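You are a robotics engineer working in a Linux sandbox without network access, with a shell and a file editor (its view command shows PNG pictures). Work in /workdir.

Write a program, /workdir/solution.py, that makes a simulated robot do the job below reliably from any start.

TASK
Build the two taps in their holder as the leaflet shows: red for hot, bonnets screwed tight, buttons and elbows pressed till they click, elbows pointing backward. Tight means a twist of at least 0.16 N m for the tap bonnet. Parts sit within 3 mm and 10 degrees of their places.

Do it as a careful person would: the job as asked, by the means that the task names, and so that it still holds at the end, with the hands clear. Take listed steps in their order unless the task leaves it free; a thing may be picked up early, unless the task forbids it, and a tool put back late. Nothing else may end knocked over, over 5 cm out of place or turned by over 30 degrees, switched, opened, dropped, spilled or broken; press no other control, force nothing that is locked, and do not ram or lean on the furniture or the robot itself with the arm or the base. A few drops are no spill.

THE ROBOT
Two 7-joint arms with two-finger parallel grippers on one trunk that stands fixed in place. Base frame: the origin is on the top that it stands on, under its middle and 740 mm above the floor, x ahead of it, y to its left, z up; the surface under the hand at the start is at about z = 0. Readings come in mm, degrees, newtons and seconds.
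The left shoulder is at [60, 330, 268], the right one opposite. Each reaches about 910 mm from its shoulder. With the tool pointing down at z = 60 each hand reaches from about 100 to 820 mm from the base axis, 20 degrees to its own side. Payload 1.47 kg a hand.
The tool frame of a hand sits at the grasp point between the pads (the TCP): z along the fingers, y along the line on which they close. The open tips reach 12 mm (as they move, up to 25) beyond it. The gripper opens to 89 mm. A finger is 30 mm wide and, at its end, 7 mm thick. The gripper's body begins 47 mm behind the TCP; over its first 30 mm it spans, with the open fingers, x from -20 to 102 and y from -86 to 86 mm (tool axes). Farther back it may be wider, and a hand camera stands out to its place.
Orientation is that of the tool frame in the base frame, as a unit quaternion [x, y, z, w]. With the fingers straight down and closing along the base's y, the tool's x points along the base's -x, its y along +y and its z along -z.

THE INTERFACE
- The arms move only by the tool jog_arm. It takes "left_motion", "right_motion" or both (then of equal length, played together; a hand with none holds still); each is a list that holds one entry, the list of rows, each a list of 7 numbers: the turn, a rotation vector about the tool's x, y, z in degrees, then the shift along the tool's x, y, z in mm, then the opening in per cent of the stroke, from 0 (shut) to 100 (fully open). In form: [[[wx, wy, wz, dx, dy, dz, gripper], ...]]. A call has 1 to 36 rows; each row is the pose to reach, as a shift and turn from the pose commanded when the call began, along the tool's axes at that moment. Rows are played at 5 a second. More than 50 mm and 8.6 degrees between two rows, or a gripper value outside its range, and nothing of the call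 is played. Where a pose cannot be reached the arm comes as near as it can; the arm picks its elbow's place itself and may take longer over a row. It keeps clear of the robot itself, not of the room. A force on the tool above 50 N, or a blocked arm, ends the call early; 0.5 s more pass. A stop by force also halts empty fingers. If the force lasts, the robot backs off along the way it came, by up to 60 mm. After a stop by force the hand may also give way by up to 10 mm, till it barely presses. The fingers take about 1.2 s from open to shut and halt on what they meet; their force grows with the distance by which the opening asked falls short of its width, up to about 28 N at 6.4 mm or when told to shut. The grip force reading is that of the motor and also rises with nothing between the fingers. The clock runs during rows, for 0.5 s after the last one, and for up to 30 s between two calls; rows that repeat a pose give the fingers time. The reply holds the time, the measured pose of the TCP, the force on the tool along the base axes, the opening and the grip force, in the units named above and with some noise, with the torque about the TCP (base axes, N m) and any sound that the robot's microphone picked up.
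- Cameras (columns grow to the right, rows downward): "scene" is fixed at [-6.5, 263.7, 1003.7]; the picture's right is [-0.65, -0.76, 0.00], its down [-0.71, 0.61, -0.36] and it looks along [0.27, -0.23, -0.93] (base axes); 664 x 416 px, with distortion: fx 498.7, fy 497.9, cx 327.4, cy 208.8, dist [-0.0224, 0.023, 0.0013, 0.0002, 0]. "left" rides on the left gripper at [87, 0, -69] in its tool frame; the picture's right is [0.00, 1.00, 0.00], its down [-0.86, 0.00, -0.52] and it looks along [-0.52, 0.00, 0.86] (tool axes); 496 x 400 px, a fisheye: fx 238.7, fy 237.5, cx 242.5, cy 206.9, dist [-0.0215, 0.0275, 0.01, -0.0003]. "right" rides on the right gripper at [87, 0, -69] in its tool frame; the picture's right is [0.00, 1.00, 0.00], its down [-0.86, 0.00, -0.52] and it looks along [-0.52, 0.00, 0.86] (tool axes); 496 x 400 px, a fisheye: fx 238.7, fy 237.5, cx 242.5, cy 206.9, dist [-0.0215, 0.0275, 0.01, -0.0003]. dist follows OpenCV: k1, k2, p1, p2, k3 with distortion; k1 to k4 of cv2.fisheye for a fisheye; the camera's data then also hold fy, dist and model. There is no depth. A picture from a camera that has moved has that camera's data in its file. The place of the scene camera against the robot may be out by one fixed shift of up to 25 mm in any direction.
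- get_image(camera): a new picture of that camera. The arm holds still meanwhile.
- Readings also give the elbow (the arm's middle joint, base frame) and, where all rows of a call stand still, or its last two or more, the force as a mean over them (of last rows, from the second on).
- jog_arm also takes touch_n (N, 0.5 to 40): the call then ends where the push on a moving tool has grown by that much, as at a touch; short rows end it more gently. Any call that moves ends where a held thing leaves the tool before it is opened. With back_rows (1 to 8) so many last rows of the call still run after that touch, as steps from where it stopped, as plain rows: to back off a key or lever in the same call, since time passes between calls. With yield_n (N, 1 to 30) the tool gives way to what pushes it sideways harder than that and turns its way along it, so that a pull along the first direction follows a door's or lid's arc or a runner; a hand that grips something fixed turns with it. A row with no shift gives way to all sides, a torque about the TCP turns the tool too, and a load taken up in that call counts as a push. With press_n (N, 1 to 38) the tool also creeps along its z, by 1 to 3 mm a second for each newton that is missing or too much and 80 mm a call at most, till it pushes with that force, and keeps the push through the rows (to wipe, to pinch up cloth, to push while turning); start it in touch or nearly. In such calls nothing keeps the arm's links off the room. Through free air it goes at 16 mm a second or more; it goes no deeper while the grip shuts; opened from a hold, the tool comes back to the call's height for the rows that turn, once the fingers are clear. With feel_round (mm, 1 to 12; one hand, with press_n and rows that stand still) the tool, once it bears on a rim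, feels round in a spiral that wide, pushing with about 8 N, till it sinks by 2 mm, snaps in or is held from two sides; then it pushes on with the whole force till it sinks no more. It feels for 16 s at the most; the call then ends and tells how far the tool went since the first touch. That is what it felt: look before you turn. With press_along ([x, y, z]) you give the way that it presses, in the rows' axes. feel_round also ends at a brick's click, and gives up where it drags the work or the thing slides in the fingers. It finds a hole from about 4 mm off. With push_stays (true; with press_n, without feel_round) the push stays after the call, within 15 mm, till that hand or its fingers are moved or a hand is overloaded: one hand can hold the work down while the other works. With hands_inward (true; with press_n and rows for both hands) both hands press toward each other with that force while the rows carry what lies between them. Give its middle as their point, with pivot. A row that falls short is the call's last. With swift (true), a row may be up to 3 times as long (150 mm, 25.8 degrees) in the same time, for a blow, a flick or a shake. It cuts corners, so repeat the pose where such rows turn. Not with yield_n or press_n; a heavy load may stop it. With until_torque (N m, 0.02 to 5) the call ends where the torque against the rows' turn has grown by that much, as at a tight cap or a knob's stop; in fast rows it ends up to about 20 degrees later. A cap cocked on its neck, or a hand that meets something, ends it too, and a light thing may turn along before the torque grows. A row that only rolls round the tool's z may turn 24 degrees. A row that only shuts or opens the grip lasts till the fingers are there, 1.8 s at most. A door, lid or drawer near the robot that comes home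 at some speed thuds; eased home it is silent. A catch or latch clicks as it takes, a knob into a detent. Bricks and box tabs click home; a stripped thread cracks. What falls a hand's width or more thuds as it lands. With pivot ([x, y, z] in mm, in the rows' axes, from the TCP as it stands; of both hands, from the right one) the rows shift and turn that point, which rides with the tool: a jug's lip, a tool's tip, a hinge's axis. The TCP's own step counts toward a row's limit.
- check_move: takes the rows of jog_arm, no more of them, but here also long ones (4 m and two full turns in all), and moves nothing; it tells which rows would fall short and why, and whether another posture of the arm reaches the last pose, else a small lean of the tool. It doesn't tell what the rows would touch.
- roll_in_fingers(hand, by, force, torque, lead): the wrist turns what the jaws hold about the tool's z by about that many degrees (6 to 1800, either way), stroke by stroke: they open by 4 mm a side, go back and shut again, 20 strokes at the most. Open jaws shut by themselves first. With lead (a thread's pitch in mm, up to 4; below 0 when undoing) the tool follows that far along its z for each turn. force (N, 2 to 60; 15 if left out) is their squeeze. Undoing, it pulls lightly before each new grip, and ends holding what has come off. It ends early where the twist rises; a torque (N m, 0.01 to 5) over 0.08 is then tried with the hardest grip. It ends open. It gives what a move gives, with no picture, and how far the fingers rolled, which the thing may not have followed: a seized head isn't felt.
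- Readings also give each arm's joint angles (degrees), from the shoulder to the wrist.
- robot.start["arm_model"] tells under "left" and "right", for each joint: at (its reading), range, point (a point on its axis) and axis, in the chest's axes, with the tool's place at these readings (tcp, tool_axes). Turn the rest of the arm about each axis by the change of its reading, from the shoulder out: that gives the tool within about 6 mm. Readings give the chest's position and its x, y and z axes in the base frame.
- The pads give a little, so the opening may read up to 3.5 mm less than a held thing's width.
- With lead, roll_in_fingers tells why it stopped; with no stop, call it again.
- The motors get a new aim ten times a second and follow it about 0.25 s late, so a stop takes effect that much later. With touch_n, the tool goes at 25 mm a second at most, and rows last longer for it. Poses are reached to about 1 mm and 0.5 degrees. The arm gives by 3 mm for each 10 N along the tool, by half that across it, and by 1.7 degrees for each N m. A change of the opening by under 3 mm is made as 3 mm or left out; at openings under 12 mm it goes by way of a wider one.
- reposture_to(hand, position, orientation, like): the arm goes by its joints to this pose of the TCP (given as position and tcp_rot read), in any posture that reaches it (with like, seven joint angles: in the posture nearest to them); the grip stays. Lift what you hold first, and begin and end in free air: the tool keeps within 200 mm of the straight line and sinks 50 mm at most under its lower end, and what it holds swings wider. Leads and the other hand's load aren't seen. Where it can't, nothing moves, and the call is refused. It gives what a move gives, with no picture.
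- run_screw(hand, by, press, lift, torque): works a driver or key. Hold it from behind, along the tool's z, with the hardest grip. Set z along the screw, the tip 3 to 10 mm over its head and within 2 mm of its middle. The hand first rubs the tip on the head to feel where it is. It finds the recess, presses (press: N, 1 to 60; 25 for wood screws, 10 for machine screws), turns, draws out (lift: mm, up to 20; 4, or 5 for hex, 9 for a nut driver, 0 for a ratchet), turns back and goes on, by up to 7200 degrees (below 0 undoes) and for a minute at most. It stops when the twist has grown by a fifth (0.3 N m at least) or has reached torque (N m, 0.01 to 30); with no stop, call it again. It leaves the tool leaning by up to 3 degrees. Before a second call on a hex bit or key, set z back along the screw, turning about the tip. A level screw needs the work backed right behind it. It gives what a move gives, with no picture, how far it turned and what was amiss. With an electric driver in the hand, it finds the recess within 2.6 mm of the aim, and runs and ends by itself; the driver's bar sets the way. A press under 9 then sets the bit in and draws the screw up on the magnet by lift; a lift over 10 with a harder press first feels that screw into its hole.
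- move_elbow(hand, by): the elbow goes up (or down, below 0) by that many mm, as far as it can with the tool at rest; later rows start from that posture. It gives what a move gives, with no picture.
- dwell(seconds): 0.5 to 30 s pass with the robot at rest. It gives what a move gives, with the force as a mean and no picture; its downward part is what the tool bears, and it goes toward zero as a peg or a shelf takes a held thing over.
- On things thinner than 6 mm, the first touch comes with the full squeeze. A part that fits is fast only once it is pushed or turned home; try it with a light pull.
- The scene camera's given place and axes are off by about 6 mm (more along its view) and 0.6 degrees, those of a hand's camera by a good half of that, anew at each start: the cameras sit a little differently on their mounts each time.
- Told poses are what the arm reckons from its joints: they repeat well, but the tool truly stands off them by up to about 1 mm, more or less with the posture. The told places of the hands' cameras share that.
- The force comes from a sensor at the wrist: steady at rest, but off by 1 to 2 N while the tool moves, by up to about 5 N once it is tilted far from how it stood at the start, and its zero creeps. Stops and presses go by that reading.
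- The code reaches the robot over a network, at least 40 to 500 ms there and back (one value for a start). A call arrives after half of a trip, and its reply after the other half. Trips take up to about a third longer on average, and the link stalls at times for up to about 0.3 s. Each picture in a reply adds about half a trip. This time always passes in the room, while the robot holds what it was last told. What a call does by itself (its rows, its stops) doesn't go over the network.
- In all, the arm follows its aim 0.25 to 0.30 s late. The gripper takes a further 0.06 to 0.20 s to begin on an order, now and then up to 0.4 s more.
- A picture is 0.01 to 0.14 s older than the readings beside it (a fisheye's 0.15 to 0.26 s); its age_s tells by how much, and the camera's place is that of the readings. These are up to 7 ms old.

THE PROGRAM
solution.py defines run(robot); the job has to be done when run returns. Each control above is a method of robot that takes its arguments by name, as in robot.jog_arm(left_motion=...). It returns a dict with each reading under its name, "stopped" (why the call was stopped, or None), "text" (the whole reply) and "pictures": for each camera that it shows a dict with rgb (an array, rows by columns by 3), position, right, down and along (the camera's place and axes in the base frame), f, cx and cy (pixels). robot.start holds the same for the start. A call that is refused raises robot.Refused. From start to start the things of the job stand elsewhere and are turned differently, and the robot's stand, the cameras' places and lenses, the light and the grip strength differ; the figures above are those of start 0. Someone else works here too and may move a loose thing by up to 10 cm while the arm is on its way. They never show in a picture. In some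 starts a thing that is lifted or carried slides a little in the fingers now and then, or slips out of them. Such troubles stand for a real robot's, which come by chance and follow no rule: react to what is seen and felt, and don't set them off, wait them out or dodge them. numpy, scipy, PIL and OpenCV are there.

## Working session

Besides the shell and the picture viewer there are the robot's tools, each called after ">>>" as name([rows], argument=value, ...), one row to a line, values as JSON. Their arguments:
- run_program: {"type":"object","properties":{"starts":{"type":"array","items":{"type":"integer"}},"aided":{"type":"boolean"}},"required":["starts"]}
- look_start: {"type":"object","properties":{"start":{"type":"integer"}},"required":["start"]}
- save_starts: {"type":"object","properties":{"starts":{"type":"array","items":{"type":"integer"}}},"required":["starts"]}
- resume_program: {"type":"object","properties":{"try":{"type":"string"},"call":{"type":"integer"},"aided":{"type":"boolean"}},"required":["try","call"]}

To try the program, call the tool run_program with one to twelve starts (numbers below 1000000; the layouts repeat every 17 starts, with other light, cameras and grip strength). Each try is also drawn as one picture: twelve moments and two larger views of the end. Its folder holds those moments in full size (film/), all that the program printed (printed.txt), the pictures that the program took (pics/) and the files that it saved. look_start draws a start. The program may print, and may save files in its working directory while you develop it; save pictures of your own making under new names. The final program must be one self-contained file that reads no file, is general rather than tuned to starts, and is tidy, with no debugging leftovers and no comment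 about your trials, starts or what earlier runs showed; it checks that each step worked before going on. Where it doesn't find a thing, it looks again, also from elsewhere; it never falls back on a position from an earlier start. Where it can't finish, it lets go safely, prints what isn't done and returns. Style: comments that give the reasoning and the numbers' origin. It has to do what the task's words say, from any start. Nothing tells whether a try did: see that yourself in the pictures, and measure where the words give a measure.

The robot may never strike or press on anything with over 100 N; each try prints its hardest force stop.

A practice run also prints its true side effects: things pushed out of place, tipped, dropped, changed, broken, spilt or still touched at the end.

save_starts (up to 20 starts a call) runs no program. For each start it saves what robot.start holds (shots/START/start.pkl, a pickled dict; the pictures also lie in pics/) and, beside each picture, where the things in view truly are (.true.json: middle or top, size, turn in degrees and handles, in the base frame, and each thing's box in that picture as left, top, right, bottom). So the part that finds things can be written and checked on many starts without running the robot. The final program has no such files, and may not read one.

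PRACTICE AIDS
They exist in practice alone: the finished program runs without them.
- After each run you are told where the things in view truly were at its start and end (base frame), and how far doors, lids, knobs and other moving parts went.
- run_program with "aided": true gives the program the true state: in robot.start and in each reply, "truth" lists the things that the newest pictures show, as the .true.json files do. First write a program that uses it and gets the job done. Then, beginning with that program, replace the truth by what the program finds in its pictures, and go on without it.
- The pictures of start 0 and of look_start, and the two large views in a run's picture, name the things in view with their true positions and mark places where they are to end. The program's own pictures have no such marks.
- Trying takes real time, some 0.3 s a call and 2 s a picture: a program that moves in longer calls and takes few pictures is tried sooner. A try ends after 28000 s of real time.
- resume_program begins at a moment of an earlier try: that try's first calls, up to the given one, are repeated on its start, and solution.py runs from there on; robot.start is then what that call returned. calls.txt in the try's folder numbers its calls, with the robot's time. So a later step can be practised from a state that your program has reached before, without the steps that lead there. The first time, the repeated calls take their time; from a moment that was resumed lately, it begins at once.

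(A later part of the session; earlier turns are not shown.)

```bash
cd /workdir && cat src/10_base.py src/20_camera.py src/25_hand.py
```

```text
import itertools

import cv2
import numpy as np
from scipy import ndimage, optimize, sparse, spatial
from scipy.spatial.transform import Rotation

X, Y, Z = np.eye(3)


class Trouble(Exception):
    """A step did not work out; the caller looks again and may try anew."""


# ---------------------------------------------------------------- geometry

def unit(v):
    return v / np.maximum(np.linalg.norm(v, axis=-1, keepdims=True), 1e-12)


def turn(axis, degrees):
    return Rotation.from_rotvec(np.asarray(axis, float) * degrees, degrees=True).as_matrix()


def rotvec(R):
    return Rotation.from_matrix(R).as_rotvec(degrees=True)


def heading(v):
    return np.degrees(np.arctan2(v[..., 1], v[..., 0]))


def wrap(degrees):
    return (degrees + 180) % 360 - 180


def pose(R=np.eye(3), p=(0, 0, 0)):
    T = np.eye(4)
    T[:3, :3], T[:3, 3] = R, p
    return T


def shifted(T, by):
    return pose(T[:3, :3], T[:3, 3] + by)


def placed(T, points):
    """Points of a frame (or of a stack of frames) in the frame above it."""
    return points @ np.swapaxes(T[..., :3, :3], -1, -2) + (T[..., None, :3, 3] if T.ndim > 2 else T[:3, 3])


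def tool_axes(yaw, lean=0.0):
    """Fingers down, the camera looking towards yaw; a lean above 0 raises the camera's side."""
    return turn(Z, yaw) @ turn(Y, lean) @ np.diag([-1.0, 1.0, -1.0])


def between(A, B, share):
    R = A[:3, :3] @ turn(rotvec(A[:3, :3].T @ B[:3, :3]), share)
    return pose(R, A[:3, 3] + share * (B[:3, 3] - A[:3, 3]))

# ---------------------------------------------------------------- pictures

CAMERA = np.array([87.0, 0.0, -69.0])   # the hand camera in the tool frame

# The range of hues (degrees) and the least saturation of each strong colour.
HUES = {"red": (-25, 11, 0.36), "orange": (11, 31, 0.42), "brass": (31, 62, 0.42), "blue": (195, 245, 0.42)}
# The mix of red, green and blue that drops from each colour to anything grey, black or white.
DROPS = {"red": (1, -0.6, -0.4), "orange": (1, -0.2, -0.8), "brass": (0.6, 0.4, -1), "blue": (-0.8, -0.2, 1)}
BRIGHT = np.ones(3) / 3
WHOLE = np.s_[:, :]


class Shot:
    """One picture of a hand camera, with the pose of the tool that took it."""

    def __init__(self, picture, arm):
        self.rgb = picture["rgb"].astype(np.float32)
        self.side, self.tool, self.width = arm.side, arm.pose.copy(), arm.width
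        axes = np.array([picture["right"], picture["down"], picture["along"]]).T
        self.told = np.array(picture["position"], float), Rotation.from_matrix(axes).as_matrix()
        self.focal = np.array([picture["f"], picture["fy"]])
        self.middle = np.array([picture["cx"], picture["cy"]])
        self.lens = np.r_[1.0, picture["dist"]][::-1]
        self.mount(arm.mount)
        self.gauge()
        if arm.cast is not None:
            self.cast = arm.cast

    def gauge(self):
        """Bare bench, smooth and nearly grey, fills most of a picture: it shows the colour cast and the grain."""
        bench = np.s_[:220, 60:-60]
        seen = self.rgb[bench][::4, ::4].reshape(-1, 3) + 1
        self.cast = np.clip(np.median(seen / seen.mean(1, keepdims=True), 0), 0.88, 1.12).astype(np.float32)
        self.grain = float(np.median(np.sum(self.slopes(bench) ** 2, 2))) + 1e-6

    def mount(self, error):
        """Correct the told camera by a shift (mm), a turn (degrees) and a zoom (per cent)."""
        eye, axes = self.told
        self.eye = eye + axes @ error[:3]
        self.axes = axes @ turn(error[3:6], 1)
        self.scale = self.focal * (1 + error[6] / 100)

    def project(self, points):
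        q = (points - self.eye) @ self.axes
        r = np.hypot(q[..., 0], q[..., 1]) + 1e-12
        angle = np.arctan2(r, q[..., 2])
        return q[..., :2] * (angle * np.polyval(self.lens, angle ** 2) / r)[..., None] * self.scale + self.middle

    def rays(self, pixels):
        q = (np.asarray(pixels, float) - self.middle) / self.scale
        r = np.linalg.norm(q, axis=-1, keepdims=True) + 1e-12
        angle = r
        for _ in range(6):
            angle = r / np.polyval(self.lens, angle ** 2)
        return np.concatenate([q / r * np.sin(angle), np.cos(angle)], -1) @ self.axes.T

    def at_height(self, pixels, z):
        ray = self.rays(pixels)
        return self.eye + ray * ((z - self.eye[2]) / np.minimum(ray[..., 2:], -1e-3))

    def holds(self, pixels):
        """Whether pixels lie in the picture and in the fisheye's circle."""
        rows, columns = self.rgb.shape[:2]
        inside = (pixels > 3).all(-1) & (pixels < (columns - 4, rows - 4)).all(-1)
        return inside & (np.linalg.norm(pixels - self.middle, axis=-1) < 1.1 * self.focal[0])

    def sees(self, points):
        """Whether points lie in the picture and are not hidden by the hand itself."""
        seen = self.holds(self.project(points))
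        inward = np.linalg.inv(self.tool)
        eye = placed(inward, self.eye)
        ray = np.moveaxis(placed(inward, points) - eye + 1e-9, -1, 0)
        for corners in (*finger_boxes(self.width), *link_boxes(self.width)):
            a, b = ([(corner[k] - eye[k]) / ray[k] for k in range(3)] for corner in corners)
            seen &= np.minimum(a, b).max(0) > np.minimum(np.maximum(a, b).min(0), 0.99)
        return seen

    def trace(self, edges):
        """For edge points in the base frame: their pixels, and the ways along and out of the edge there."""
        uv, along, out = (self.project(edges[:, 0] + nudge) for nudge in (0, 0.1 * edges[:, 1], 0.1 * edges[:, 2]))
        along = unit(along - uv)
        normal = along[:, ::-1] * (1, -1)
        return uv, along, normal * np.sign(np.sum(normal * (out - uv), 1))[:, None]

    def sample(self, pixels, image=None, how=cv2.INTER_LINEAR):
        # OpenCV takes no more than 32767 rows at once.
        return np.concatenate([cv2.remap(self.rgb if image is None else image, uv[..., 0], uv[..., 1], how, borderMode=cv2.BORDER_REPLICATE)
                               for uv in np.array_split(pixels.astype(np.float32), len(pixels) // 30000 + 1)])

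    def light(self, window=WHOLE):
        """The logarithm of the brightness, in which an edge is as strong in shadow as in light."""
        return np.log(self.rgb[window].mean(2) + 25)

    def slopes(self, window=WHOLE):
        return np.dstack(np.gradient(cv2.GaussianBlur(self.light(window), (0, 0), 0.8))[::-1])

    def texture(self, blur, window=WHOLE):
        """The squared slopes round each pixel: two numbers for their direction, at twice its angle, and their sum."""
        u, v = np.moveaxis(self.slopes(window), 2, 0)
        return cv2.GaussianBlur(np.dstack([u * u - v * v, 2 * u * v, u * u + v * v]), (0, 0), blur)

    def spots(self, blur, window=WHOLE):
        """How much slope there is in all directions at once, as small round things have and straight edges have not."""
        texture = self.texture(blur, window)
        return np.log1p((texture[..., 2] - np.hypot(texture[..., 0], texture[..., 1])) / (2 * self.grain))

    def tints(self, colours, window=WHOLE):
        """From 0 to 1, how surely each pixel has each of the colours, whatever the light on it."""
        smooth = cv2.GaussianBlur(self.rgb[window], (0, 0), 0.7) / self.cast
        hue, saturation, value = np.moveaxis(cv2.cvtColor(smooth, cv2.COLOR_RGB2HSV), 2, 0)
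        strength = saturation * value / (value + 8)
        return np.dstack([((hue - low) % 360 < high - low) * np.clip((strength - least) / 0.2 + 0.5, 0, 1)
                          for low, high, least in map(HUES.get, colours)])

    def blobs(self, colour):
        """The outlines of the patches of one of the strong colours."""
        mask = (self.tints([colour])[..., 0] > 0.5).astype(np.uint8)
        outlines = cv2.findContours(mask, cv2.RETR_EXTERNAL, cv2.CHAIN_APPROX_NONE)[0]
        return [outline[:, 0].astype(float) for outline in outlines if len(outline) > 12]


# ---------------------------------------------------------------- fitting shapes to edges
#
# An edge point is four vectors: its place, the edge's direction, the way out of the shape, and the
# mix of red, green and blue that drops along that way (all zero: any change counts).

def ring(middle, radius, drop, count=48):
    angle = np.arange(count)[:, None] * 2 * np.pi / count
    out = X * np.cos(angle) + Y * np.sin(angle)
    return np.stack([middle + radius * out, np.cross(Z, out), out, np.tile(drop, (count, 1))], 1)


def line(a, b, out, drop, count):
    share = (np.arange(count)[:, None] + 1) / (count + 1)
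    return np.stack([a + (b - a) * share, *(np.tile(v, (count, 1)) for v in (unit(b - a), out, drop))], 1)


def carried(T, edges):
    """The places and directions of edge points in the frame above T, which may be one frame for each."""
    edges = edges[:, :3] @ np.swapaxes(T[..., :3, :3], -1, -2)
    edges[:, 0] += T[..., :3, 3]
    return edges


def find_edges(shot, T, edges, reach):
    """Searches across each edge; gives the pixel found, the way out in the picture and a trust from 0 to 1."""
    uv, along, normal = shot.trace(carried(T, edges))
    offsets = np.arange(-reach - 2, reach + 2.01, 0.25)
    track = uv[:, None] + normal[:, None] * offsets[:, None]
    profile = np.mean([shot.sample(track + along[:, None] * k, how=cv2.INTER_CUBIC) for k in (-1, 0, 1)], 0)
    slope = -4 * ndimage.gaussian_filter1d(profile, 2, axis=1, order=1)
    drop = edges[:, 3]
    slope = np.where(drop.any(1)[:, None], np.sum(slope * drop[:, None], 2), np.abs(slope).mean(2))
    peaks = (slope >= np.roll(slope, 1, 1)) & (slope >= np.roll(slope, -1, 1)) & (np.abs(offsets) <= reach)
    score = np.where(peaks, slope * (1 - 0.5 * (offsets / reach) ** 2), 0)
    row, best = np.arange(len(edges)), np.clip(score.argmax(1), 1, len(offsets) - 2)
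    a, b, c = (slope[row, best + k] for k in (-1, 0, 1))
    offset = np.clip(offsets[best] + 0.125 * (a - c) / np.minimum(a - 2 * b + c, -1e-6), -reach, reach)
    # The grain gives slopes of about 2 grey levels a pixel; 8 is an edge for sure.
    return uv + normal * offset[:, None], normal, np.clip(score[row, best] / 8, 0, 1) ** 2


def adjust(place, edges, spread, shots, reaches):
    """Robust least squares of a shape's edges in several pictures.

    place(x, shot) is the shape's pose for the unknowns x, which are 0 give or take spread;
    edges(eye) lists its edge points as seen from eye. Gives x and the share of edges that agree.
    """
    x, stiffness = np.zeros(len(spread)), 1 / np.square(spread)
    for reach in reaches:
        seen = []
        for shot in shots:
            T = place(x, shot)
            points = edges(placed(np.linalg.inv(T), shot.eye))
            points = points[shot.sees(placed(T, points[:, 0]))]
            if len(points):
                seen.append((shot, points[:, 0], *find_edges(shot, T, points, reach)))
        if not seen:
            return x, 0.0

        def misses(x):
            parts = []
            for shot, points, found, normal, _ in seen:
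                points = placed(place(x, shot), points)
                parts.append(np.sum((shot.project(points) - found) * normal, 1))
            return np.concatenate(parts)

        trust, miss = np.concatenate([entry[-1] for entry in seen]), misses(x)
        J = np.array([(misses(x + 0.01 * e) - miss) / 0.01 for e in np.eye(len(x))]).T
        step = np.zeros(len(x))
        for k in range(8):
            weight = trust / (1 + ((miss + J @ step) / max(0.4, reach * 0.6 ** k)) ** 2)
            step = -np.linalg.solve(J.T @ (J * weight[:, None]) + np.diag(stiffness), J.T @ (weight * miss) + stiffness * x)
        x = x + step
    return x, float(np.mean((np.abs(misses(x)) < 1) & (trust > 0.25)))



# ---------------------------------------------------------------- the hand and the room

PAD = 15.0   # half the width of a finger


def box(low, high, step):
    """Points on the faces of a box."""
    axes = [np.linspace(a, b, int(np.ceil(abs(b - a) / step)) + 1) for a, b in zip(low, high)]
    points = np.stack(np.meshgrid(*axes), -1).reshape(-1, 3)
    return points[(np.isclose(points, low) | np.isclose(points, high)).any(1)]


def tube(radius, low, high, step, middle=(0, 0)):
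    """Points on the wall and the ends of an upright cylinder."""
    angle = np.linspace(0, 2 * np.pi, int(2 * np.pi * radius / step) + 6, endpoint=False)
    circle = np.c_[np.cos(angle), np.sin(angle), np.zeros(len(angle))]
    rings = [(radius, z) for z in np.linspace(low, high, int((high - low) / step) + 2)]
    rings += [(r, z) for r in np.arange(0, radius, step) for z in (low, high)]
    return np.concatenate([circle * r + (*middle, z) for r, z in rings])


def reach(width):
    """How far the fingertips stand beyond the TCP; they swing on an arc as they open."""
    return float(np.interp(width, (0, 8, 27, 36, 52.7, 70.7, 88.7), (24.4, 25.1, 25.1, 24.5, 22.4, 18.3, 12.4)))


def finger_boxes(width):
    gap, tip = width / 2, reach(width)
    boxes = np.array([((-PAD, gap, tip - 40), (PAD, gap + 7, tip)), ((-12, gap + 7, tip - 40), (12, gap + 14, tip - 7))])
    return np.r_[boxes, boxes * (1, -1, 1)]


def finger_points(*widths):
    """Points on the ends and the narrow sides of the fingers; only those can be the lowest."""
    clouds = []
    for corners in np.concatenate([finger_boxes(width) for width in widths]):
        cloud = box(*corners, 3.5)
        clouds.append(cloud[(cloud[:, 2] == corners[1, 2]) | (np.abs(cloud[:, 0]) == corners[1, 0])])
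    return np.concatenate(clouds)


def link_boxes(width):
    """The links that carry the fingers, and the gripper's body."""
    gap, tip = width / 2, reach(width)
    links = np.array([((-15, gap, tip - 50), (15, gap + 28, tip - 32)),
                      ((-15, 40, -75), (15, min(gap + 49, 86), tip - 52))])
    return np.r_[links, links * (1, -1, 1), [((-32, -54, -150), (32, 54, -47))]]


def hand_points(width):
    """The hand behind the fingers, with the camera, its bracket and the box opposite."""
    rest = [((32, -12, -120), (76, 12, -80)), ((72, -20, -100), (112, 20, -55)), ((-58, -18, -120), (-32, 18, -72))]
    return np.concatenate([box(*corners, 14) for corners in (*link_boxes(width), *rest)])


class Room:
    """How high things stand on the bench, by the square millimetre, and the same grown sideways."""

    CORNER, SIZE = (-250, -1000), (1100, 2000)
    MARGINS = (1, 2, 3, 5, 8, 14, 25)

    def __init__(self, clouds):
        points, heights = np.concatenate(clouds), np.zeros(self.SIZE, np.float32)
        np.maximum.at(heights.reshape(-1), self.cells(points), points[:, 2].astype(np.float32))
        self.grown = {}
        for margin in range(1, self.MARGINS[-1] + 1):
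            # Squares and crosses in turn grow a point into an octagon.
            shape = cv2.MORPH_RECT if margin % 2 else cv2.MORPH_CROSS
            heights = cv2.dilate(heights, cv2.getStructuringElement(shape, (3, 3)))
            if margin in self.MARGINS:
                self.grown[margin] = heights

    def cells(self, points):
        i, j = ((points[..., k] + (0.5 - self.CORNER[k])).astype(np.int32).clip(0, self.SIZE[k] - 1) for k in (0, 1))
        return i * self.SIZE[1] + j

    def headroom(self, points, margin):
        """For each set of points, the least height above what stands within the margin of them."""
        return (points[..., 2] - self.grown[margin].take(self.cells(points))).min(-1)

    def headrooms(self, points):
        """The same for all margins, along the last axis."""
        cells = self.cells(points)
        return np.stack([(points[..., 2] - heights.take(cells)).min(-1) for heights in self.grown.values()], -1)

    def widest(self, headrooms, above):
        """The widest margin that leaves that much headroom."""
        return ((headrooms > above) * self.MARGINS).max(-1)

    def elbowroom(self, points, above):
        return self.widest(self.headrooms(points), above)
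```

```bash
cd /workdir && cat src/30_arm.py
```

```text
# ---------------------------------------------------------------- the arms

# Balls that stand for the right arm stretched upright (the left is its mirror image): link, middle
# from the foot, radius. They were matched to the arms' outlines in pictures.
BODY = np.array([
    (0, 0, 0, 5, 58), (0, 0, 0, 55, 50), (0, 0, 0, 105, 48), (1, 0, 0, 160, 48), (1, 0, 0, 215, 50),
    (1, 0, 0, 268, 52), (1, 0, 45, 268, 50), (2, 0, 95, 268, 50), (2, 0, 95, 330, 45), (2, 0, 50, 390, 48),
    (2, 0, 0, 420, 48), (3, 10, 0, 500, 48), (3, 52, 0, 561, 50), (4, 52, -90, 561, 48), (4, 20, -85, 620, 42),
    (4, -15, -40, 665, 44), (4, -25, 0, 700, 44), (5, -25, 0, 770, 42), (5, -25, -55, 840, 36), (5, -25, -65, 904, 38),
    (6, -25, 0, 904, 42), (6, -101, 0, 870, 42), (6, -101, 0, 925, 44), (6, -101, 0, 980, 42)], float)

# The same for the hand, in the tool frame: fingers, links, body and camera.
HAND_BALLS = np.array([(0, 0, 5, 25), (0, 35, -50, 35), (0, -35, -50, 35), (0, 22, -105, 42), (0, -22, -105, 42), (90, 0, -78, 28)], float)
STROKE = 88.8       # the fingers' widest opening
CRUISE = 140.0      # an empty hand stays above jars and boxes even where the map has missed them
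LOOSE_TOP = 64.0    # the block, the tallest of the parts, is 56 mm high


class Arm:
    """One arm: its kinematics, and the robot's calls in terms of poses in the base frame."""

    def __init__(self, robot, side):
        self.robot, self.side = robot, side
        self.sign = 1 if side == "left" else -1
        model = robot.start["arm_model"][side]
        chest = pose(np.array(robot.start["chest axes"]).T, robot.start["chest position"])
        self.limits = np.array(model["range"])
        self.points = placed(chest, np.array(model["point"]))
        self.axes = unit(np.array(model["axis"]) @ chest[:3, :3].T)
        # The model is told for the posture at the start; it is kept for the arm stretched upright.
        links, points, axes = self.chain(-np.array([model["at"]]))
        self.points, self.axes = points[0], axes[0]
        tool = pose(Rotation.from_matrix(np.array(model["tool_axes"]).T).as_matrix(), model["tcp"])
        self.tool = links[0, -1] @ chest @ tool
        self.foot = self.points[0] * (1, 1, 0)
        # Out of the other arm's way, an arm rests high up on its own side.
        self.rest = self.station(45, 300, 330, 90)
        self.rest_q = self.inverse(self.rest[None])[0][0]
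        self.resting = (np.r_[self.body(self.rest_q[None])[0], placed(self.rest, HAND_BALLS[:, :3])][None],
                        np.r_[BODY[:, 4], HAND_BALLS[:, 3]])
        self.other, self.parked = None, False
        # The camera's mount and colour cast, and the holder's pose as this arm reckons it.
        self.mount, self.cast, self.holder = np.zeros(7), None, None
        self.opening, self.heard = STROKE, ""
        self.read(robot.start)
        self.aim = self.pose

    # -- kinematics, for many postures at once

    def chain(self, q):
        """How each link has moved from the upright posture, and a point and the axis of each joint."""
        links = np.tile(np.eye(4), (len(q), 8, 1, 1))
        points, axes = np.zeros((2, len(q), 7, 3))
        for j, (point, axis) in enumerate(zip(self.points, self.axes)):
            R, t = links[:, j, :3, :3], links[:, j, :3, 3]
            points[:, j], axes[:, j] = R @ point + t, R @ axis
            R = R @ turn(axis, q[:, j, None])
            links[:, j + 1, :3, :3], links[:, j + 1, :3, 3] = R, points[:, j] - R @ point
        return links, points, axes

    def forward(self, q):
        links, points, axes = self.chain(q)
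        return links[:, -1] @ self.tool, points, axes

    def body(self, q):
        """The middles of the balls that stand for the arm."""
        links = self.chain(q)[0][:, BODY[:, 0].astype(int)]
        return (links[..., :3, :3] @ (self.foot + BODY[:, 1:4] * (1, -self.sign, 1))[..., None])[..., 0] + links[..., :3, 3]

    def inverse(self, targets, swivel=0.0):
        """Postures with the elbow up (third joint at swivel) for tool poses, and which of them exist."""
        wrist = targets[:, :3, 3] - 200 * targets[:, :3, 2] - self.foot
        far = np.hypot(wrist[:, 0], wrist[:, 1])
        q = np.zeros((len(targets), 7))
        q[:, 0] = -self.sign * heading(wrist) - swivel
        q[:, 1] = np.interp(far, (150, 400, 700), (-60, -5, 55))
        q[:, 2] = swivel
        q[:, 3] = np.interp(far, (150, 400, 700), (168, 135, 45))
        q[:, 5] = 180 - q[:, 1] - q[:, 3]
        left = rotvec(np.swapaxes(self.forward(q)[0][:, :3, :3], 1, 2) @ targets[:, :3, :3])
        q[:, 6] = left[:, 2] * (self.axes[6] @ self.tool[:3, 2])
        free = [0, 1, 3, 4, 5, 6]
        for _ in range(30):
            T, points, axes = self.forward(q)
            # 200 mm, about the hand's length, weighs a turn against a shift.
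            miss = np.c_[targets[:, :3, 3] - T[:, :3, 3],
                         200 * np.radians(rotvec(targets[:, :3, :3] @ np.swapaxes(T[:, :3, :3], 1, 2)))]
            if np.abs(miss).max() < 0.1:
                break
            J = np.concatenate([np.cross(axes, T[:, None, :3, 3] - points), 200 * axes], 2)[:, free]
            step = np.degrees(np.linalg.solve(J @ np.swapaxes(J, 1, 2) + 100 * np.eye(6), J @ miss[..., None]))[..., 0]
            q[:, free] += step * np.minimum(1, 25 / (np.abs(step).max(1, keepdims=True) + 1e-9))
        q[:, [0, 4, 6]] = wrap(q[:, [0, 4, 6]])
        inside = ((q > self.limits[:, 0] + 3) & (q < self.limits[:, 1] - 3)).all(1)
        return q, inside & (np.abs(miss).max(1) < 1)

    # -- calls

    def read(self, reply):
        side = self.side
        self.pose = pose(Rotation.from_quat(reply[side + "_tcp_rot"]).as_matrix(), reply[side + "_position"])
        self.q = np.array(reply[side + "_joint angles"])
        self.width = reply[side + "_grip_width"]
        self.force = np.array(reply[side + "_contact_force"])
        self.heard += str(reply.get("heard") or "")
        return reply

    def rows(self, poses):
        return [[*map(float, rotvec(T[:3, :3])), *map(float, T[:3, 3]), float(100 * self.opening / STROKE)]
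                for T in np.linalg.inv(self.aim) @ np.array(poses)]

    def steps(self, path, step):
        """The path cut into rows; a row may be 50 mm and 8.6 degrees long."""
        poses = [self.aim]
        for goal in path:
            last = poses[-1]
            count = max(np.linalg.norm(goal[:3, 3] - last[:3, 3]) / step,
                        np.linalg.norm(rotvec(last[:3, :3].T @ goal[:3, :3])) / 8, 1e-6)
            count = int(np.ceil(count))
            poses += [between(last, goal, (i + 1) / count) for i in range(count)]
        return poses[1:]

    def move(self, *path, step=40, **options):
        """Go through the poses; tells why the robot stopped, or None."""
        poses = self.steps(path, step)
        for first in range(0, len(poses), 36):
            part = poses[first:first + 36]
            reply = self.read(self.robot.jog_arm(**{self.side + "_motion": [self.rows(part)]}, **options))
            # The arm gives by 0.3 mm for each newton.
            short = np.linalg.norm(self.pose[:3, 3] - part[-1][:3, 3]) > 3 + 0.35 * np.linalg.norm(self.force)
            if reply["stopped"] or short:
                self.aim = self.pose
                return reply["stopped"] or ("fell short" if short else None)
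            # The robot's own aim is not told. The arm scatters about it, so the readings slowly give it away.
            self.aim = between(part[-1], self.pose, 0.25 * (np.linalg.norm(self.force) < 2))
        return None

    def reposture(self, T, q):
        try:
            reply = self.read(self.robot.reposture_to(
                hand=self.side, position=T[:3, 3].tolist(),
                orientation=Rotation.from_matrix(T[:3, :3]).as_quat().tolist(), like=q.tolist()))
        except self.robot.Refused as refusal:
            raise Trouble(f"the {self.side} arm cannot take a posture: {refusal}") from None
        self.aim = self.pose if reply["stopped"] else T
        if reply["stopped"]:
            raise Trouble(reply["stopped"])

    def wait(self, seconds=0.5):
        return self.read(self.robot.dwell(seconds=seconds))

    def fingers(self, opening):
        """Opens or shuts the fingers, and waits till they stand."""
        self.opening = opening
        self.move(self.aim)
        for _ in range(4):
            before = self.width
            self.wait()
            if abs(self.width - before) < 0.5:
                break

    def look(self):
        """A picture at rest: it is up to 0.26 s old, and the arm follows its aim 0.3 s late."""
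        self.wait()
        return Shot(self.robot.get_image(camera=self.side)["pictures"][self.side], self)

    # -- keeping clear

    def gap(self, poses, q, room):
        """How far the arm, in the postures q with the tool at the poses, keeps from the robot and the room."""
        balls, radii = self.body(q), BODY[:, 4]
        far = BODY[:, 0] >= 5
        mine = np.concatenate([balls[:, far], placed(poses, HAND_BALLS[:, :3])], 1), np.r_[radii[far], HAND_BALLS[:, 3]]
        near, other = BODY[:, 0] <= 2, self.other.resting
        gaps = [(np.linalg.norm(a[:, :, None] - b[:, None], axis=3) - ra[:, None] - rb).min((1, 2))
                for (a, ra), (b, rb) in ((mine, (balls[:, near], radii[near])), (mine, other), ((balls, radii), other))]
        # The map is grown by 25 mm, which stands in for the outer half of each ball.
        around = np.array([X, -X, Y, -Y, -1.4 * Z]) * 0.7
        beyond = BODY[:, 0] >= 3
        under = balls[:, beyond, None] + (around - 0.35 * Z) * radii[beyond, None, None]
        return np.min([*gaps, room.headroom(under.reshape(len(q), -1, 3), 25)], 0)

    def postures(self, poses, room):
        """The best posture for each pose, and a merit for it that is above 0 where it will do."""
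        best, merit = np.zeros((len(poses), 7)), np.full(len(poses), -np.inf)
        for swivel in (0, 25, -25, 50, -50):
            # The plain posture with the elbow on top is kept wherever it has room.
            open_ = np.flatnonzero(merit < 0.5)
            if len(open_):
                q, exists = self.inverse(poses[open_], swivel)
                play = np.minimum(q - self.limits[:, 0], self.limits[:, 1] - q).min(1)
                worth = np.minimum((self.gap(poses[open_], q, room) - 12) / 30, (play - 4) / 12).clip(None, 1)
                worth = np.where(exists, worth * (1 - abs(swivel) / 70), -np.inf)
                better = worth > merit[open_]
                best[open_[better]], merit[open_[better]] = q[better], worth[better]
        return best, merit

    def routes(self, start, q_start, goal, q_goal):
        """Level ways from one pose to another: round the arm's foot, straight, or drawn in towards the foot."""
        ends = []
        for T, last_joint in ((start, q_start[6]), (goal, q_goal[6])):
            away = T[:3, 3] - self.foot
            yaw = heading(T[:3, 1]) - 90
            # The last joint has less than a full turn, so its reading decides which way round the hand goes.
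            twist = 180 + self.sign * last_joint
            twist += wrap(yaw - heading(away) - twist)
            ends.append((np.array([heading(away), np.hypot(*away[:2]), twist]), turn(Z, -yaw) @ T[:3, :3]))
        (a, A), (b, B) = ends
        tilt = rotvec(A.T @ B)
        length = np.radians(abs(b[0] - a[0])) * max(a[1], b[1]) + abs(b[1] - a[1])
        for bulge in (0, -0.15, 0.15, -0.35, 0.35):
            count = int(max(length * (1 + 2 * abs(bulge)) / 30, abs(b[0] + b[2] - a[0] - a[2]) / 12, np.linalg.norm(tilt) / 8)) + 2
            share = np.linspace(0, 1, count)[:, None]
            bearing, far, twist = (a + share * (b - a)).T[..., None]
            far = far + bulge * length * np.sin(np.pi * share)
            path = np.tile(np.eye(4), (count, 1, 1))
            path[:, :3, :3] = turn(Z, bearing + twist) @ A @ turn(tilt, share)
            path[:, :3, 3] = self.foot + far * (turn(Z, bearing) @ X)
            yield path, share[:, 0]

    def way(self, goal, q, room, load):
        """The lowest good way up from the start, across, and to above the goal; None if the joints cannot follow one."""
        start, q_start = self.aim, self.q
        width = max(self.opening, self.width)
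        # A load is kept low, so that it does not fall far, yet above any part that someone may have moved.
        least = CRUISE if load is None and np.linalg.norm((goal - start)[:2, 3]) > 150 else LOOSE_TOP
        points = np.r_[box((-PAD, -width / 2 - 14, 0), (PAD, width / 2 + 14, 25), 12), hand_points(width)]
        points = points if load is None else np.r_[points, load]
        found = []
        for path, share in self.routes(start, q_start, goal, q):
            cloud = placed(path, points)
            z = np.maximum(12 - room.headroom(cloud, 25), least - cloud[..., 2].min(1))
            z = ndimage.maximum_filter1d(np.maximum(z, np.interp(share, (0, 1), (start[2, 3], goal[2, 3])) * (share % 1 == 0)), 3)
            path[:, 2, 3] = np.minimum(np.maximum.accumulate(z), np.maximum.accumulate(z[::-1])[::-1])
            joints, exist = self.inverse(path, np.interp(share, (0, 1), (q_start[2], q[2])))
            smooth = np.abs(np.diff(np.r_[[q_start], joints], axis=0))[1:].max() < 40 and np.abs(joints[0] - q_start).max() < 70
            if exist.all() and smooth and self.gap(path, joints, room).min() > 10:
                found.append((path[:, 2, 3].max() + 2 * len(path), len(found), path, joints[-1]))
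                if path[:, 2, 3].max() < max(start[2, 3], goal[2, 3], 170) + 40:
                    break
        return min(found)[2:] if found else None

    def travel(self, goal, room, load=None):
        """Goes to a pose in free air, from above. load is the points of what is held, in the tool frame."""
        if not self.other.parked:
            self.other.park(room)
        self.parked = False
        q, merit = self.postures(goal[None], room)
        if merit[0] <= -0.2:
            raise Trouble(f"the {self.side} arm does not reach {goal[:3, 3].round()}")
        way = self.way(goal, q[0], room, load)
        step = 45 if load is None else 25
        if way is None:
            # High up, over the leaflet and all else, the arm may go by its joints.
            self.move(shifted(self.aim, max(0, 360 - self.aim[2, 3]) * Z), step=step)
            above = shifted(goal, max(0, 360 - goal[2, 3]) * Z)
            self.reposture(above, self.inverse(above[None], q[0, 2])[0][0])
        else:
            path, joints = way
            stop = self.move(*path, step=step)
            if stop and stop != "fell short":
                raise Trouble(stop)
            # Left to itself the elbow may sink towards the bench, so it is set right while there is room.
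            if stop or np.abs(self.q - joints)[[0, 1, 2, 6]].max() > 20:
                self.reposture(path[-1], joints)
        if np.linalg.norm(goal[:3, 3] - self.aim[:3, 3]) > 1.5:
            stop = self.move(goal, step=step)
            if stop:
                raise Trouble(stop)

    def park(self, room):
        self.travel(self.rest, room)
        self.parked = True

    def station(self, bearing, far, z, twist):
        """A pose round the arm's foot; bearing and twist count towards the arm's own side."""
        return pose(tool_axes(self.sign * (bearing + twist)), self.foot + turn(Z, self.sign * bearing) @ (far, 0, z))
```

```bash
cd /workdir && cat src/40_parts.py src/50_holder.py src/55_clutter.py
```

```text
# ---------------------------------------------------------------- the parts
#
# All sizes are in mm and were measured in close pictures. The holder's frame lies on the bench midway
# between its sockets, with x pointing backward (away from the labels) and y towards HOT. A part's frame
# lies in the middle of its lower end, with z pointing up when the part is fitted.

SIDES = {"red": 1, "blue": -1}
SPACING = 42.0        # from the middle to each tap
POST = 50.0           # from a tap back to the post that takes its elbow
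BOARD = 6.0           # top of the parts board
RAIL = 13.0           # top of the two short rails on it, where the washers lie
PLATE = 10.0          # top of the holder's plate, on which the block's legs come to stand
SOCKET_TOP = 26.0


def rod(radius, low, high, x=0.0, y=0.0):
    """An upright cylinder: its two ends and its radius."""
    return np.array([x, y, low], float), np.array([x, y, high], float), radius


def across(axis):
    """Two unit vectors square to an axis and to each other."""
    first = unit(np.cross(axis, Y if abs(axis[1]) < 0.9 else X))
    return np.array([first, np.cross(axis, first)])


class Shape:
    """A part as a set of cylinders, with the mouths of its bores and the turns in which it comes to rest."""

    def __init__(self, rods, rests, bores=(), coils=0, bulk=()):
        self.solid, self.coils = () if coils else rods, coils
        self.cloud = np.concatenate([*bulk] + [placed(pose(np.c_[across(unit(b - a)).T, unit(b - a)], a),
                                                      tube(radius, 0, np.linalg.norm(b - a), 1.0)) for a, b, radius in rods])
        self.middle, self.height = self.cloud.mean(0), self.cloud[:, 2].max()
        self.rests = [pose(R, -(R @ self.middle) * (1, 1, 0) - (self.cloud @ R[2]).min() * Z) for R in rests]
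        self.round = all(not a[:2].any() and not b[:2].any() for a, b, _ in rods)
        self.radius = max(radius for _, _, radius in rods)
        rims = []
        for a, b, radius in rods:
            axis = unit(b - a)
            for share in np.linspace(0, 1, max(coils, 2)):
                rims.append(self.rim(a + share * (b - a), axis, radius, 1, 2 * share - 1))
        self.rims = np.concatenate(rims)
        self.mouths = [self.rim(np.array(middle, float), Z, radius, -1, way) for middle, radius, way in bores]

    @staticmethod
    def rim(middle, axis, radius, outward, upward):
        angle = np.linspace(0, 2 * np.pi, int(2.5 * radius) + 6, endpoint=False)
        out = np.c_[np.cos(angle), np.sin(angle)] @ across(axis)
        return np.stack([middle + radius * out, np.cross(axis, out), outward * out + upward * axis], 1)

    def edges(self, eyes):
        """For each eye: the edge points (place, direction, way out), which lie on the outline and which are in sight."""
        edges = [np.broadcast_to(rim, (len(eyes), *rim.shape)) for rim in (self.rims, *self.mouths)]
        for a, b, radius in self.solid:
            axis, count = unit(b - a), int(np.linalg.norm(b - a) / 2.5) + 1
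            away = eyes - a - np.outer((eyes - a) @ axis, axis)
            near = np.minimum(radius / (np.linalg.norm(away, axis=1, keepdims=True) + 1e-9), 1)
            for way in (1, -1):
                out = (near * unit(away) + way * np.sqrt(1 - near ** 2) * np.cross(axis, unit(away)))[:, None]
                points = a + (b - a) * (np.arange(count)[:, None] + 0.5) / count + radius * out
                edges.append(np.stack(np.broadcast_arrays(points, axis, out), 2))
        edges = np.concatenate(edges, 1)
        return edges, *self.misses(eyes, edges[:, :, 0] + 0.2 * edges[:, :, 2])

    def misses(self, eyes, points):
        """Which rays from the eyes through the points miss the shape altogether, and which do up to their point."""
        ray = points - eyes[:, None]
        outline, visible = np.ones((2, *ray.shape[:2]), bool)
        for a, b, radius in self.solid:
            # The stretch of each ray between the cylinder's ends, and the stretch within its wall.
            axis, length = unit(b - a), np.linalg.norm(b - a)
            start, rise = ((eyes - a) @ axis)[:, None], ray @ axis + 1e-9
            ends = np.sort([-start / rise, (length - start) / rise], 0)
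            flat, offset = ray @ across(axis).T, ((eyes - a) @ across(axis).T)[:, None]
            square = np.sum(flat ** 2, 2) + 1e-9
            nearest = -np.sum(flat * offset, 2) / square
            half = np.sqrt(np.maximum(nearest ** 2 - (np.sum(offset ** 2, 2) - radius ** 2) / square, 0))
            enter, leave = np.maximum(ends[0], nearest - half), np.minimum(ends[1], nearest + half)
            outline &= enter >= leave
            visible &= enter >= np.minimum(leave, 1)
        return outline, visible


UPRIGHT, LYING, UPSIDE_DOWN = np.eye(3), turn(Y, 90), turn(Y, 180)
TAPS = (SPACING, -SPACING)
SHAPES = {
    "seal": Shape([rod(9, 0, 12)], [UPRIGHT, LYING]),
    # A plunger lies on the edge of its disc and the end of its stem.
    "plunger": Shape([rod(8.5, 0, 5), rod(3, 5, 46)], [UPRIGHT, turn(Y, 97.5)]),
    "spring": Shape([rod(6, 0.5, 13.5)], [UPRIGHT, LYING], coils=5),
    "washer": Shape([rod(9, 0, 5)], [UPRIGHT, LYING]),
    "bonnet": Shape([rod(17.3, 0, 23.3)], [UPRIGHT, LYING, UPSIDE_DOWN], [((0, 0, 24), 3.5, 1), ((0, 0, 0), 12.5, -1)]),
    "button": Shape([rod(12, 0, 14)], [UPRIGHT, LYING]),
    # An elbow's nozzle points along its x; it lies on its socket and the nozzle's end, either way round.
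    "elbow": Shape([rod(10.5, 0, 13), rod(9, 13, 27), (20 * Z, 20 * Z + 26.5 * X, 4.5)],
                   [LYING @ turn(Z, 76), LYING @ turn(Z, -76), UPRIGHT]),
    # The block has two chambers joined by a web, and behind each a post on a leg, joined to it by a pipe.
    "block": Shape([part for y in TAPS for part in (rod(14.3, 18, 44, 0, y), rod(12.5, 44, 56, 0, y),
                                                    rod(9, 24, 39, POST, y), rod(5.5, 39, 50, POST, y))],
                   [UPRIGHT], [((0, y, 56), 9.65, 1) for y in TAPS],
                   bulk=[box((-4, -SPACING, 22), (4, SPACING, 42), 1)] + [
                       cloud for y in TAPS for cloud in (tube(9, 0, 18, 2, (0, y)), tube(4, 0, 24, 2, (POST, y)),
                                                         box((0, y - 5, 27), (POST, y + 5, 38), 1))]),
    "chamber": Shape([rod(14.3, 18, 44), rod(12.5, 44, 56)], [UPRIGHT], [((0, 0, 56), 9.65, 1)], bulk=[tube(9, 0, 18, 2)]),
}

# ---------------------------------------------------------------- the holder

def holder_edges(sockets):
    edges = []
    for colour, side in SIDES.items():
        middle, drop = np.array([-34, side * SPACING, PLATE + 0.2]), DROPS[colour]
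        for way in (1, -1):
            edges.append(line(middle + way * 10 * X - 27 * Y, middle + way * 10 * X + 27 * Y, way * X, drop, 16))
            edges.append(line(middle + way * 27 * Y - 10 * X, middle + way * 27 * Y + 10 * X, way * Y, drop, 6))
        if sockets:
            edges.append(ring(np.array([0, side * SPACING, SOCKET_TOP]), 14.05, BRIGHT, 32))
    return np.concatenate(edges)


def holder_in(shot):
    """The holder's pose from its two labels, 54 by 20 mm each, or None."""
    labels = {colour: [] for colour in SIDES}
    for colour in SIDES:
        for outline in shot.blobs(colour):
            flat = shot.at_height(outline, PLATE)[:, :2].astype(np.float32)
            middle, size, angle = cv2.minAreaRect(flat)
            if abs(max(size) - 53) < 8 and abs(min(size) - 19) < 6 and shot.holds(outline).all():
                labels[colour].append((np.r_[middle, 0], angle + 90 * (size[1] > size[0])))
    for (hot, hot_angle), (cold, cold_angle) in itertools.product(labels["red"], labels["blue"]):
        across = heading(hot - cold)
        askew = max(abs(wrap(2 * (angle - across))) / 2 for angle in (hot_angle, cold_angle))
        if abs(np.linalg.norm(hot - cold) - 2 * SPACING) < 9 and askew < 12:
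            R = turn(Z, across - 90)
            return pose(R, (hot + cold) / 2 + R @ (34, 0, 0))
    return None


def view_of(point, yaw, lean, distance, off):
    """The tool pose whose camera sees the point from a distance, off degrees from the tool's z."""
    R = tool_axes(yaw, lean)
    return pose(R, point - R @ (CAMERA + distance * turn(Y, -off) @ Z))


def calibrate(arm, shots):
    """Fits the camera's mount and the holder's pose, as this arm reckons it, to pictures from all round."""
    sightings = [(shot, holder_in(shot)) for shot in shots]
    sightings = [(shot, T) for shot, T in sightings if T is not None]
    if len(sightings) < 5:
        raise Trouble(f"the {arm.side} camera saw the holder's labels in too few pictures")
    shots, first = [shot for shot, _ in sightings], sightings[0][1]
    labels = np.array([(-34, SPACING, PLATE), (-34, -SPACING, PLATE)])
    pixels = [shot.project(placed(T, labels)) for shot, T in sightings]
    spread = np.r_[8, 8, 8, 0.5, 0.5, 0.5, 1, 20, 20, 1, 5]
    start = np.zeros(len(spread))

    def place(x, shot):
        x = x + start
        shot.mount(x[:7])
        return shifted(first @ pose(turn(Z, x[10])), x[7:10])

    def label_misses(x):
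        poses = [place(x, shot) for shot in shots]
        return np.r_[np.ravel([shot.project(placed(T, labels)) - uv for shot, T, uv in zip(shots, poses, pixels)]), x / spread]

    # The mount may be 10 mm out, too far for edges to find each other, so the labels' middles go first.
    start = optimize.least_squares(label_misses, np.zeros(len(spread)), loss="soft_l1").x
    edges = holder_edges(sockets=True)
    x, agree = adjust(place, lambda eye: edges, spread, shots, (3, 2, 2))
    if agree < 0.6:
        raise Trouble(f"the {arm.side} camera's pictures of the holder do not agree")
    arm.mount, arm.holder = (x + start)[:7], place(x, shots[0])
    return agree


# ---------------------------------------------------------------- what else stands on the bench

def clutter_in(shots):
    """Points on the edges of whatever stands higher than 35 mm.

    Each picture is cast on one level after another. An edge lies on the level where the other
    pictures show an edge of the same direction at the same place.
    """
    cell, corner, size = 2.5, np.array([-150, -900]), (720, 360)
    levels = np.arange(0, 181, 4.0)
    focal, half = 110, 140
    square = np.stack(np.meshgrid(*[np.arange(-half, half + 1.0)] * 2, indexing="ij"), -1) / focal
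    views = []
    for shot in shots:
        # The picture as a plain camera that looks straight down would give it, rows along x, columns along y.
        points = shot.eye + 300 * np.dstack([square, -np.ones(square.shape[:2])])
        light = shot.sample(shot.project(points), cv2.GaussianBlur(shot.light(), (0, 0), 1.2))
        slope = np.dstack(np.gradient(light))
        seen = ndimage.binary_erosion(shot.sees(points), iterations=3)
        slope *= seen[..., None] / np.sqrt(np.sum(slope ** 2, 2, keepdims=True) + 0.03 ** 2)
        views.append((shot.eye, np.dstack([slope, np.sum(slope ** 2, 2), seen]).astype(np.float32)))
    agreement = []
    for z in levels:
        total = np.zeros((*size[::-1], 4), np.float32)
        for eye, view in views:
            if eye[2] > z + 40:
                zoom = (eye[2] - z) / focal / cell
                x, y = (eye[:2] - corner) / cell - zoom * half
                total += cv2.warpAffine(view, np.array([[zoom, 0, y], [0, zoom, x]]), size)
        count = total[..., 3]
        # The mean product of two pictures' slopes; few pictures count for less.
        pairs = (np.sum(total[..., :2] ** 2, 2) - total[..., 2]) / (count * (count - 1) + 6)
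        agreement.append(cv2.GaussianBlur(pairs, (0, 0), 1.0))
    agreement, found = np.array(agreement), []
    for index, (eye, view) in enumerate(views):
        rays = eye[:2] + square[view[..., 2] > 0.5][:, None] * (eye[2] - levels)[:, None]
        i, j = np.moveaxis(np.rint((rays - corner) / cell).astype(int), -1, 0)
        along = agreement[np.arange(len(levels)), i.clip(0, size[1] - 1), j.clip(0, size[0] - 1)]
        best, row = along.argmax(1), np.arange(len(along))
        rival = np.where(np.abs(levels - levels[best, None]) > 20, along, 0).max(1)
        sure = (along[row, best] > np.maximum(0.12, 1.5 * rival)) & (levels[best] > 35) & (i[row, best] < size[1])
        found.append(np.c_[rays[row, best], levels[best], np.full(len(row), index)][sure])
    found = np.concatenate(found)
    # A point stands only where at least three pictures put it.
    voxels = np.unique(np.c_[np.rint(found[:, :3] / 8), found[:, 3]], axis=0)[:, :3]
    voxels, votes = np.unique(voxels, axis=0, return_counts=True)
    return voxels[votes >= 3] * 8


def leaflet_in(points):
    """The leaflet, a sheet 420 mm wide and 265 high that leans back by 35 degrees, as points on top of it.

    Only its lower part is in view. Also tells which of the points belong to it.
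    """
    slope, best = np.tan(np.radians(55)), (0, None, None)
    for yaw in range(-20, 21):
        local = points @ turn(Z, yaw)
        # Cast along the slope on to the bench, the sheet's points gather on its lower edge.
        votes = np.histogram2d(local[:, 0] - local[:, 2] / slope, local[:, 1], (np.arange(300, 702, 2), np.arange(-900, 905, 5)))[0]
        votes = ndimage.gaussian_filter(ndimage.uniform_filter(votes, (3, 82)), 1.5)
        i, j = np.unravel_index(votes.argmax(), votes.shape)
        best = max(best, (votes.max(), yaw, (301 + 2 * i, 5 * j - 900, 0)), key=lambda entry: entry[0])
    if best[1] is None:
        raise Trouble("the leaflet was not found")
    T = pose(turn(Z, best[1])) @ pose(p=best[2])
    x, y, z = placed(np.linalg.inv(T), points).T
    T = T @ pose(p=np.percentile(y[(np.abs(x - z / slope) < 8) & (np.abs(y) < 245)], (1, 99)).mean() * Y)
    ramp, local = box((-6, -222, 0), (300, 222, 0), 1.5), placed(np.linalg.inv(T), points)
    return (placed(T, ramp + np.minimum(slope * (ramp[:, :1] + 8), 275) * Z),
            (local[:, 0] > -15) & (np.abs(local[:, 1]) < 235))


def filled(points):
    """Points on top of the solid things whose edges were found; a stray point with few neighbours is left out."""
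    points = points[spatial.KDTree(points).query_ball_point(points, 17, return_length=True) > 3]
    if not len(points):
        return np.zeros((0, 3))
    low = points.min(0) * (1, 1, 0) - (60, 60, 0)
    cells = ((points - low)[:, :2] / 4).astype(int)
    heights = np.zeros(cells.max(0) + 16, np.float32)
    np.maximum.at(heights, tuple(cells.T), points[:, 2].astype(np.float32) + 4)
    # A lid shows only by its rim, so whatever a disc of 70 mm cannot enter is filled in.
    heights = cv2.morphologyEx(cv2.dilate(heights, np.ones((2, 2))), cv2.MORPH_CLOSE, cv2.getStructuringElement(cv2.MORPH_ELLIPSE, (17, 17)))
    heights = np.kron(heights, np.ones((2, 2)))
    return np.c_[np.argwhere(heights) * 2 - 3, heights[heights > 0]] + low
```

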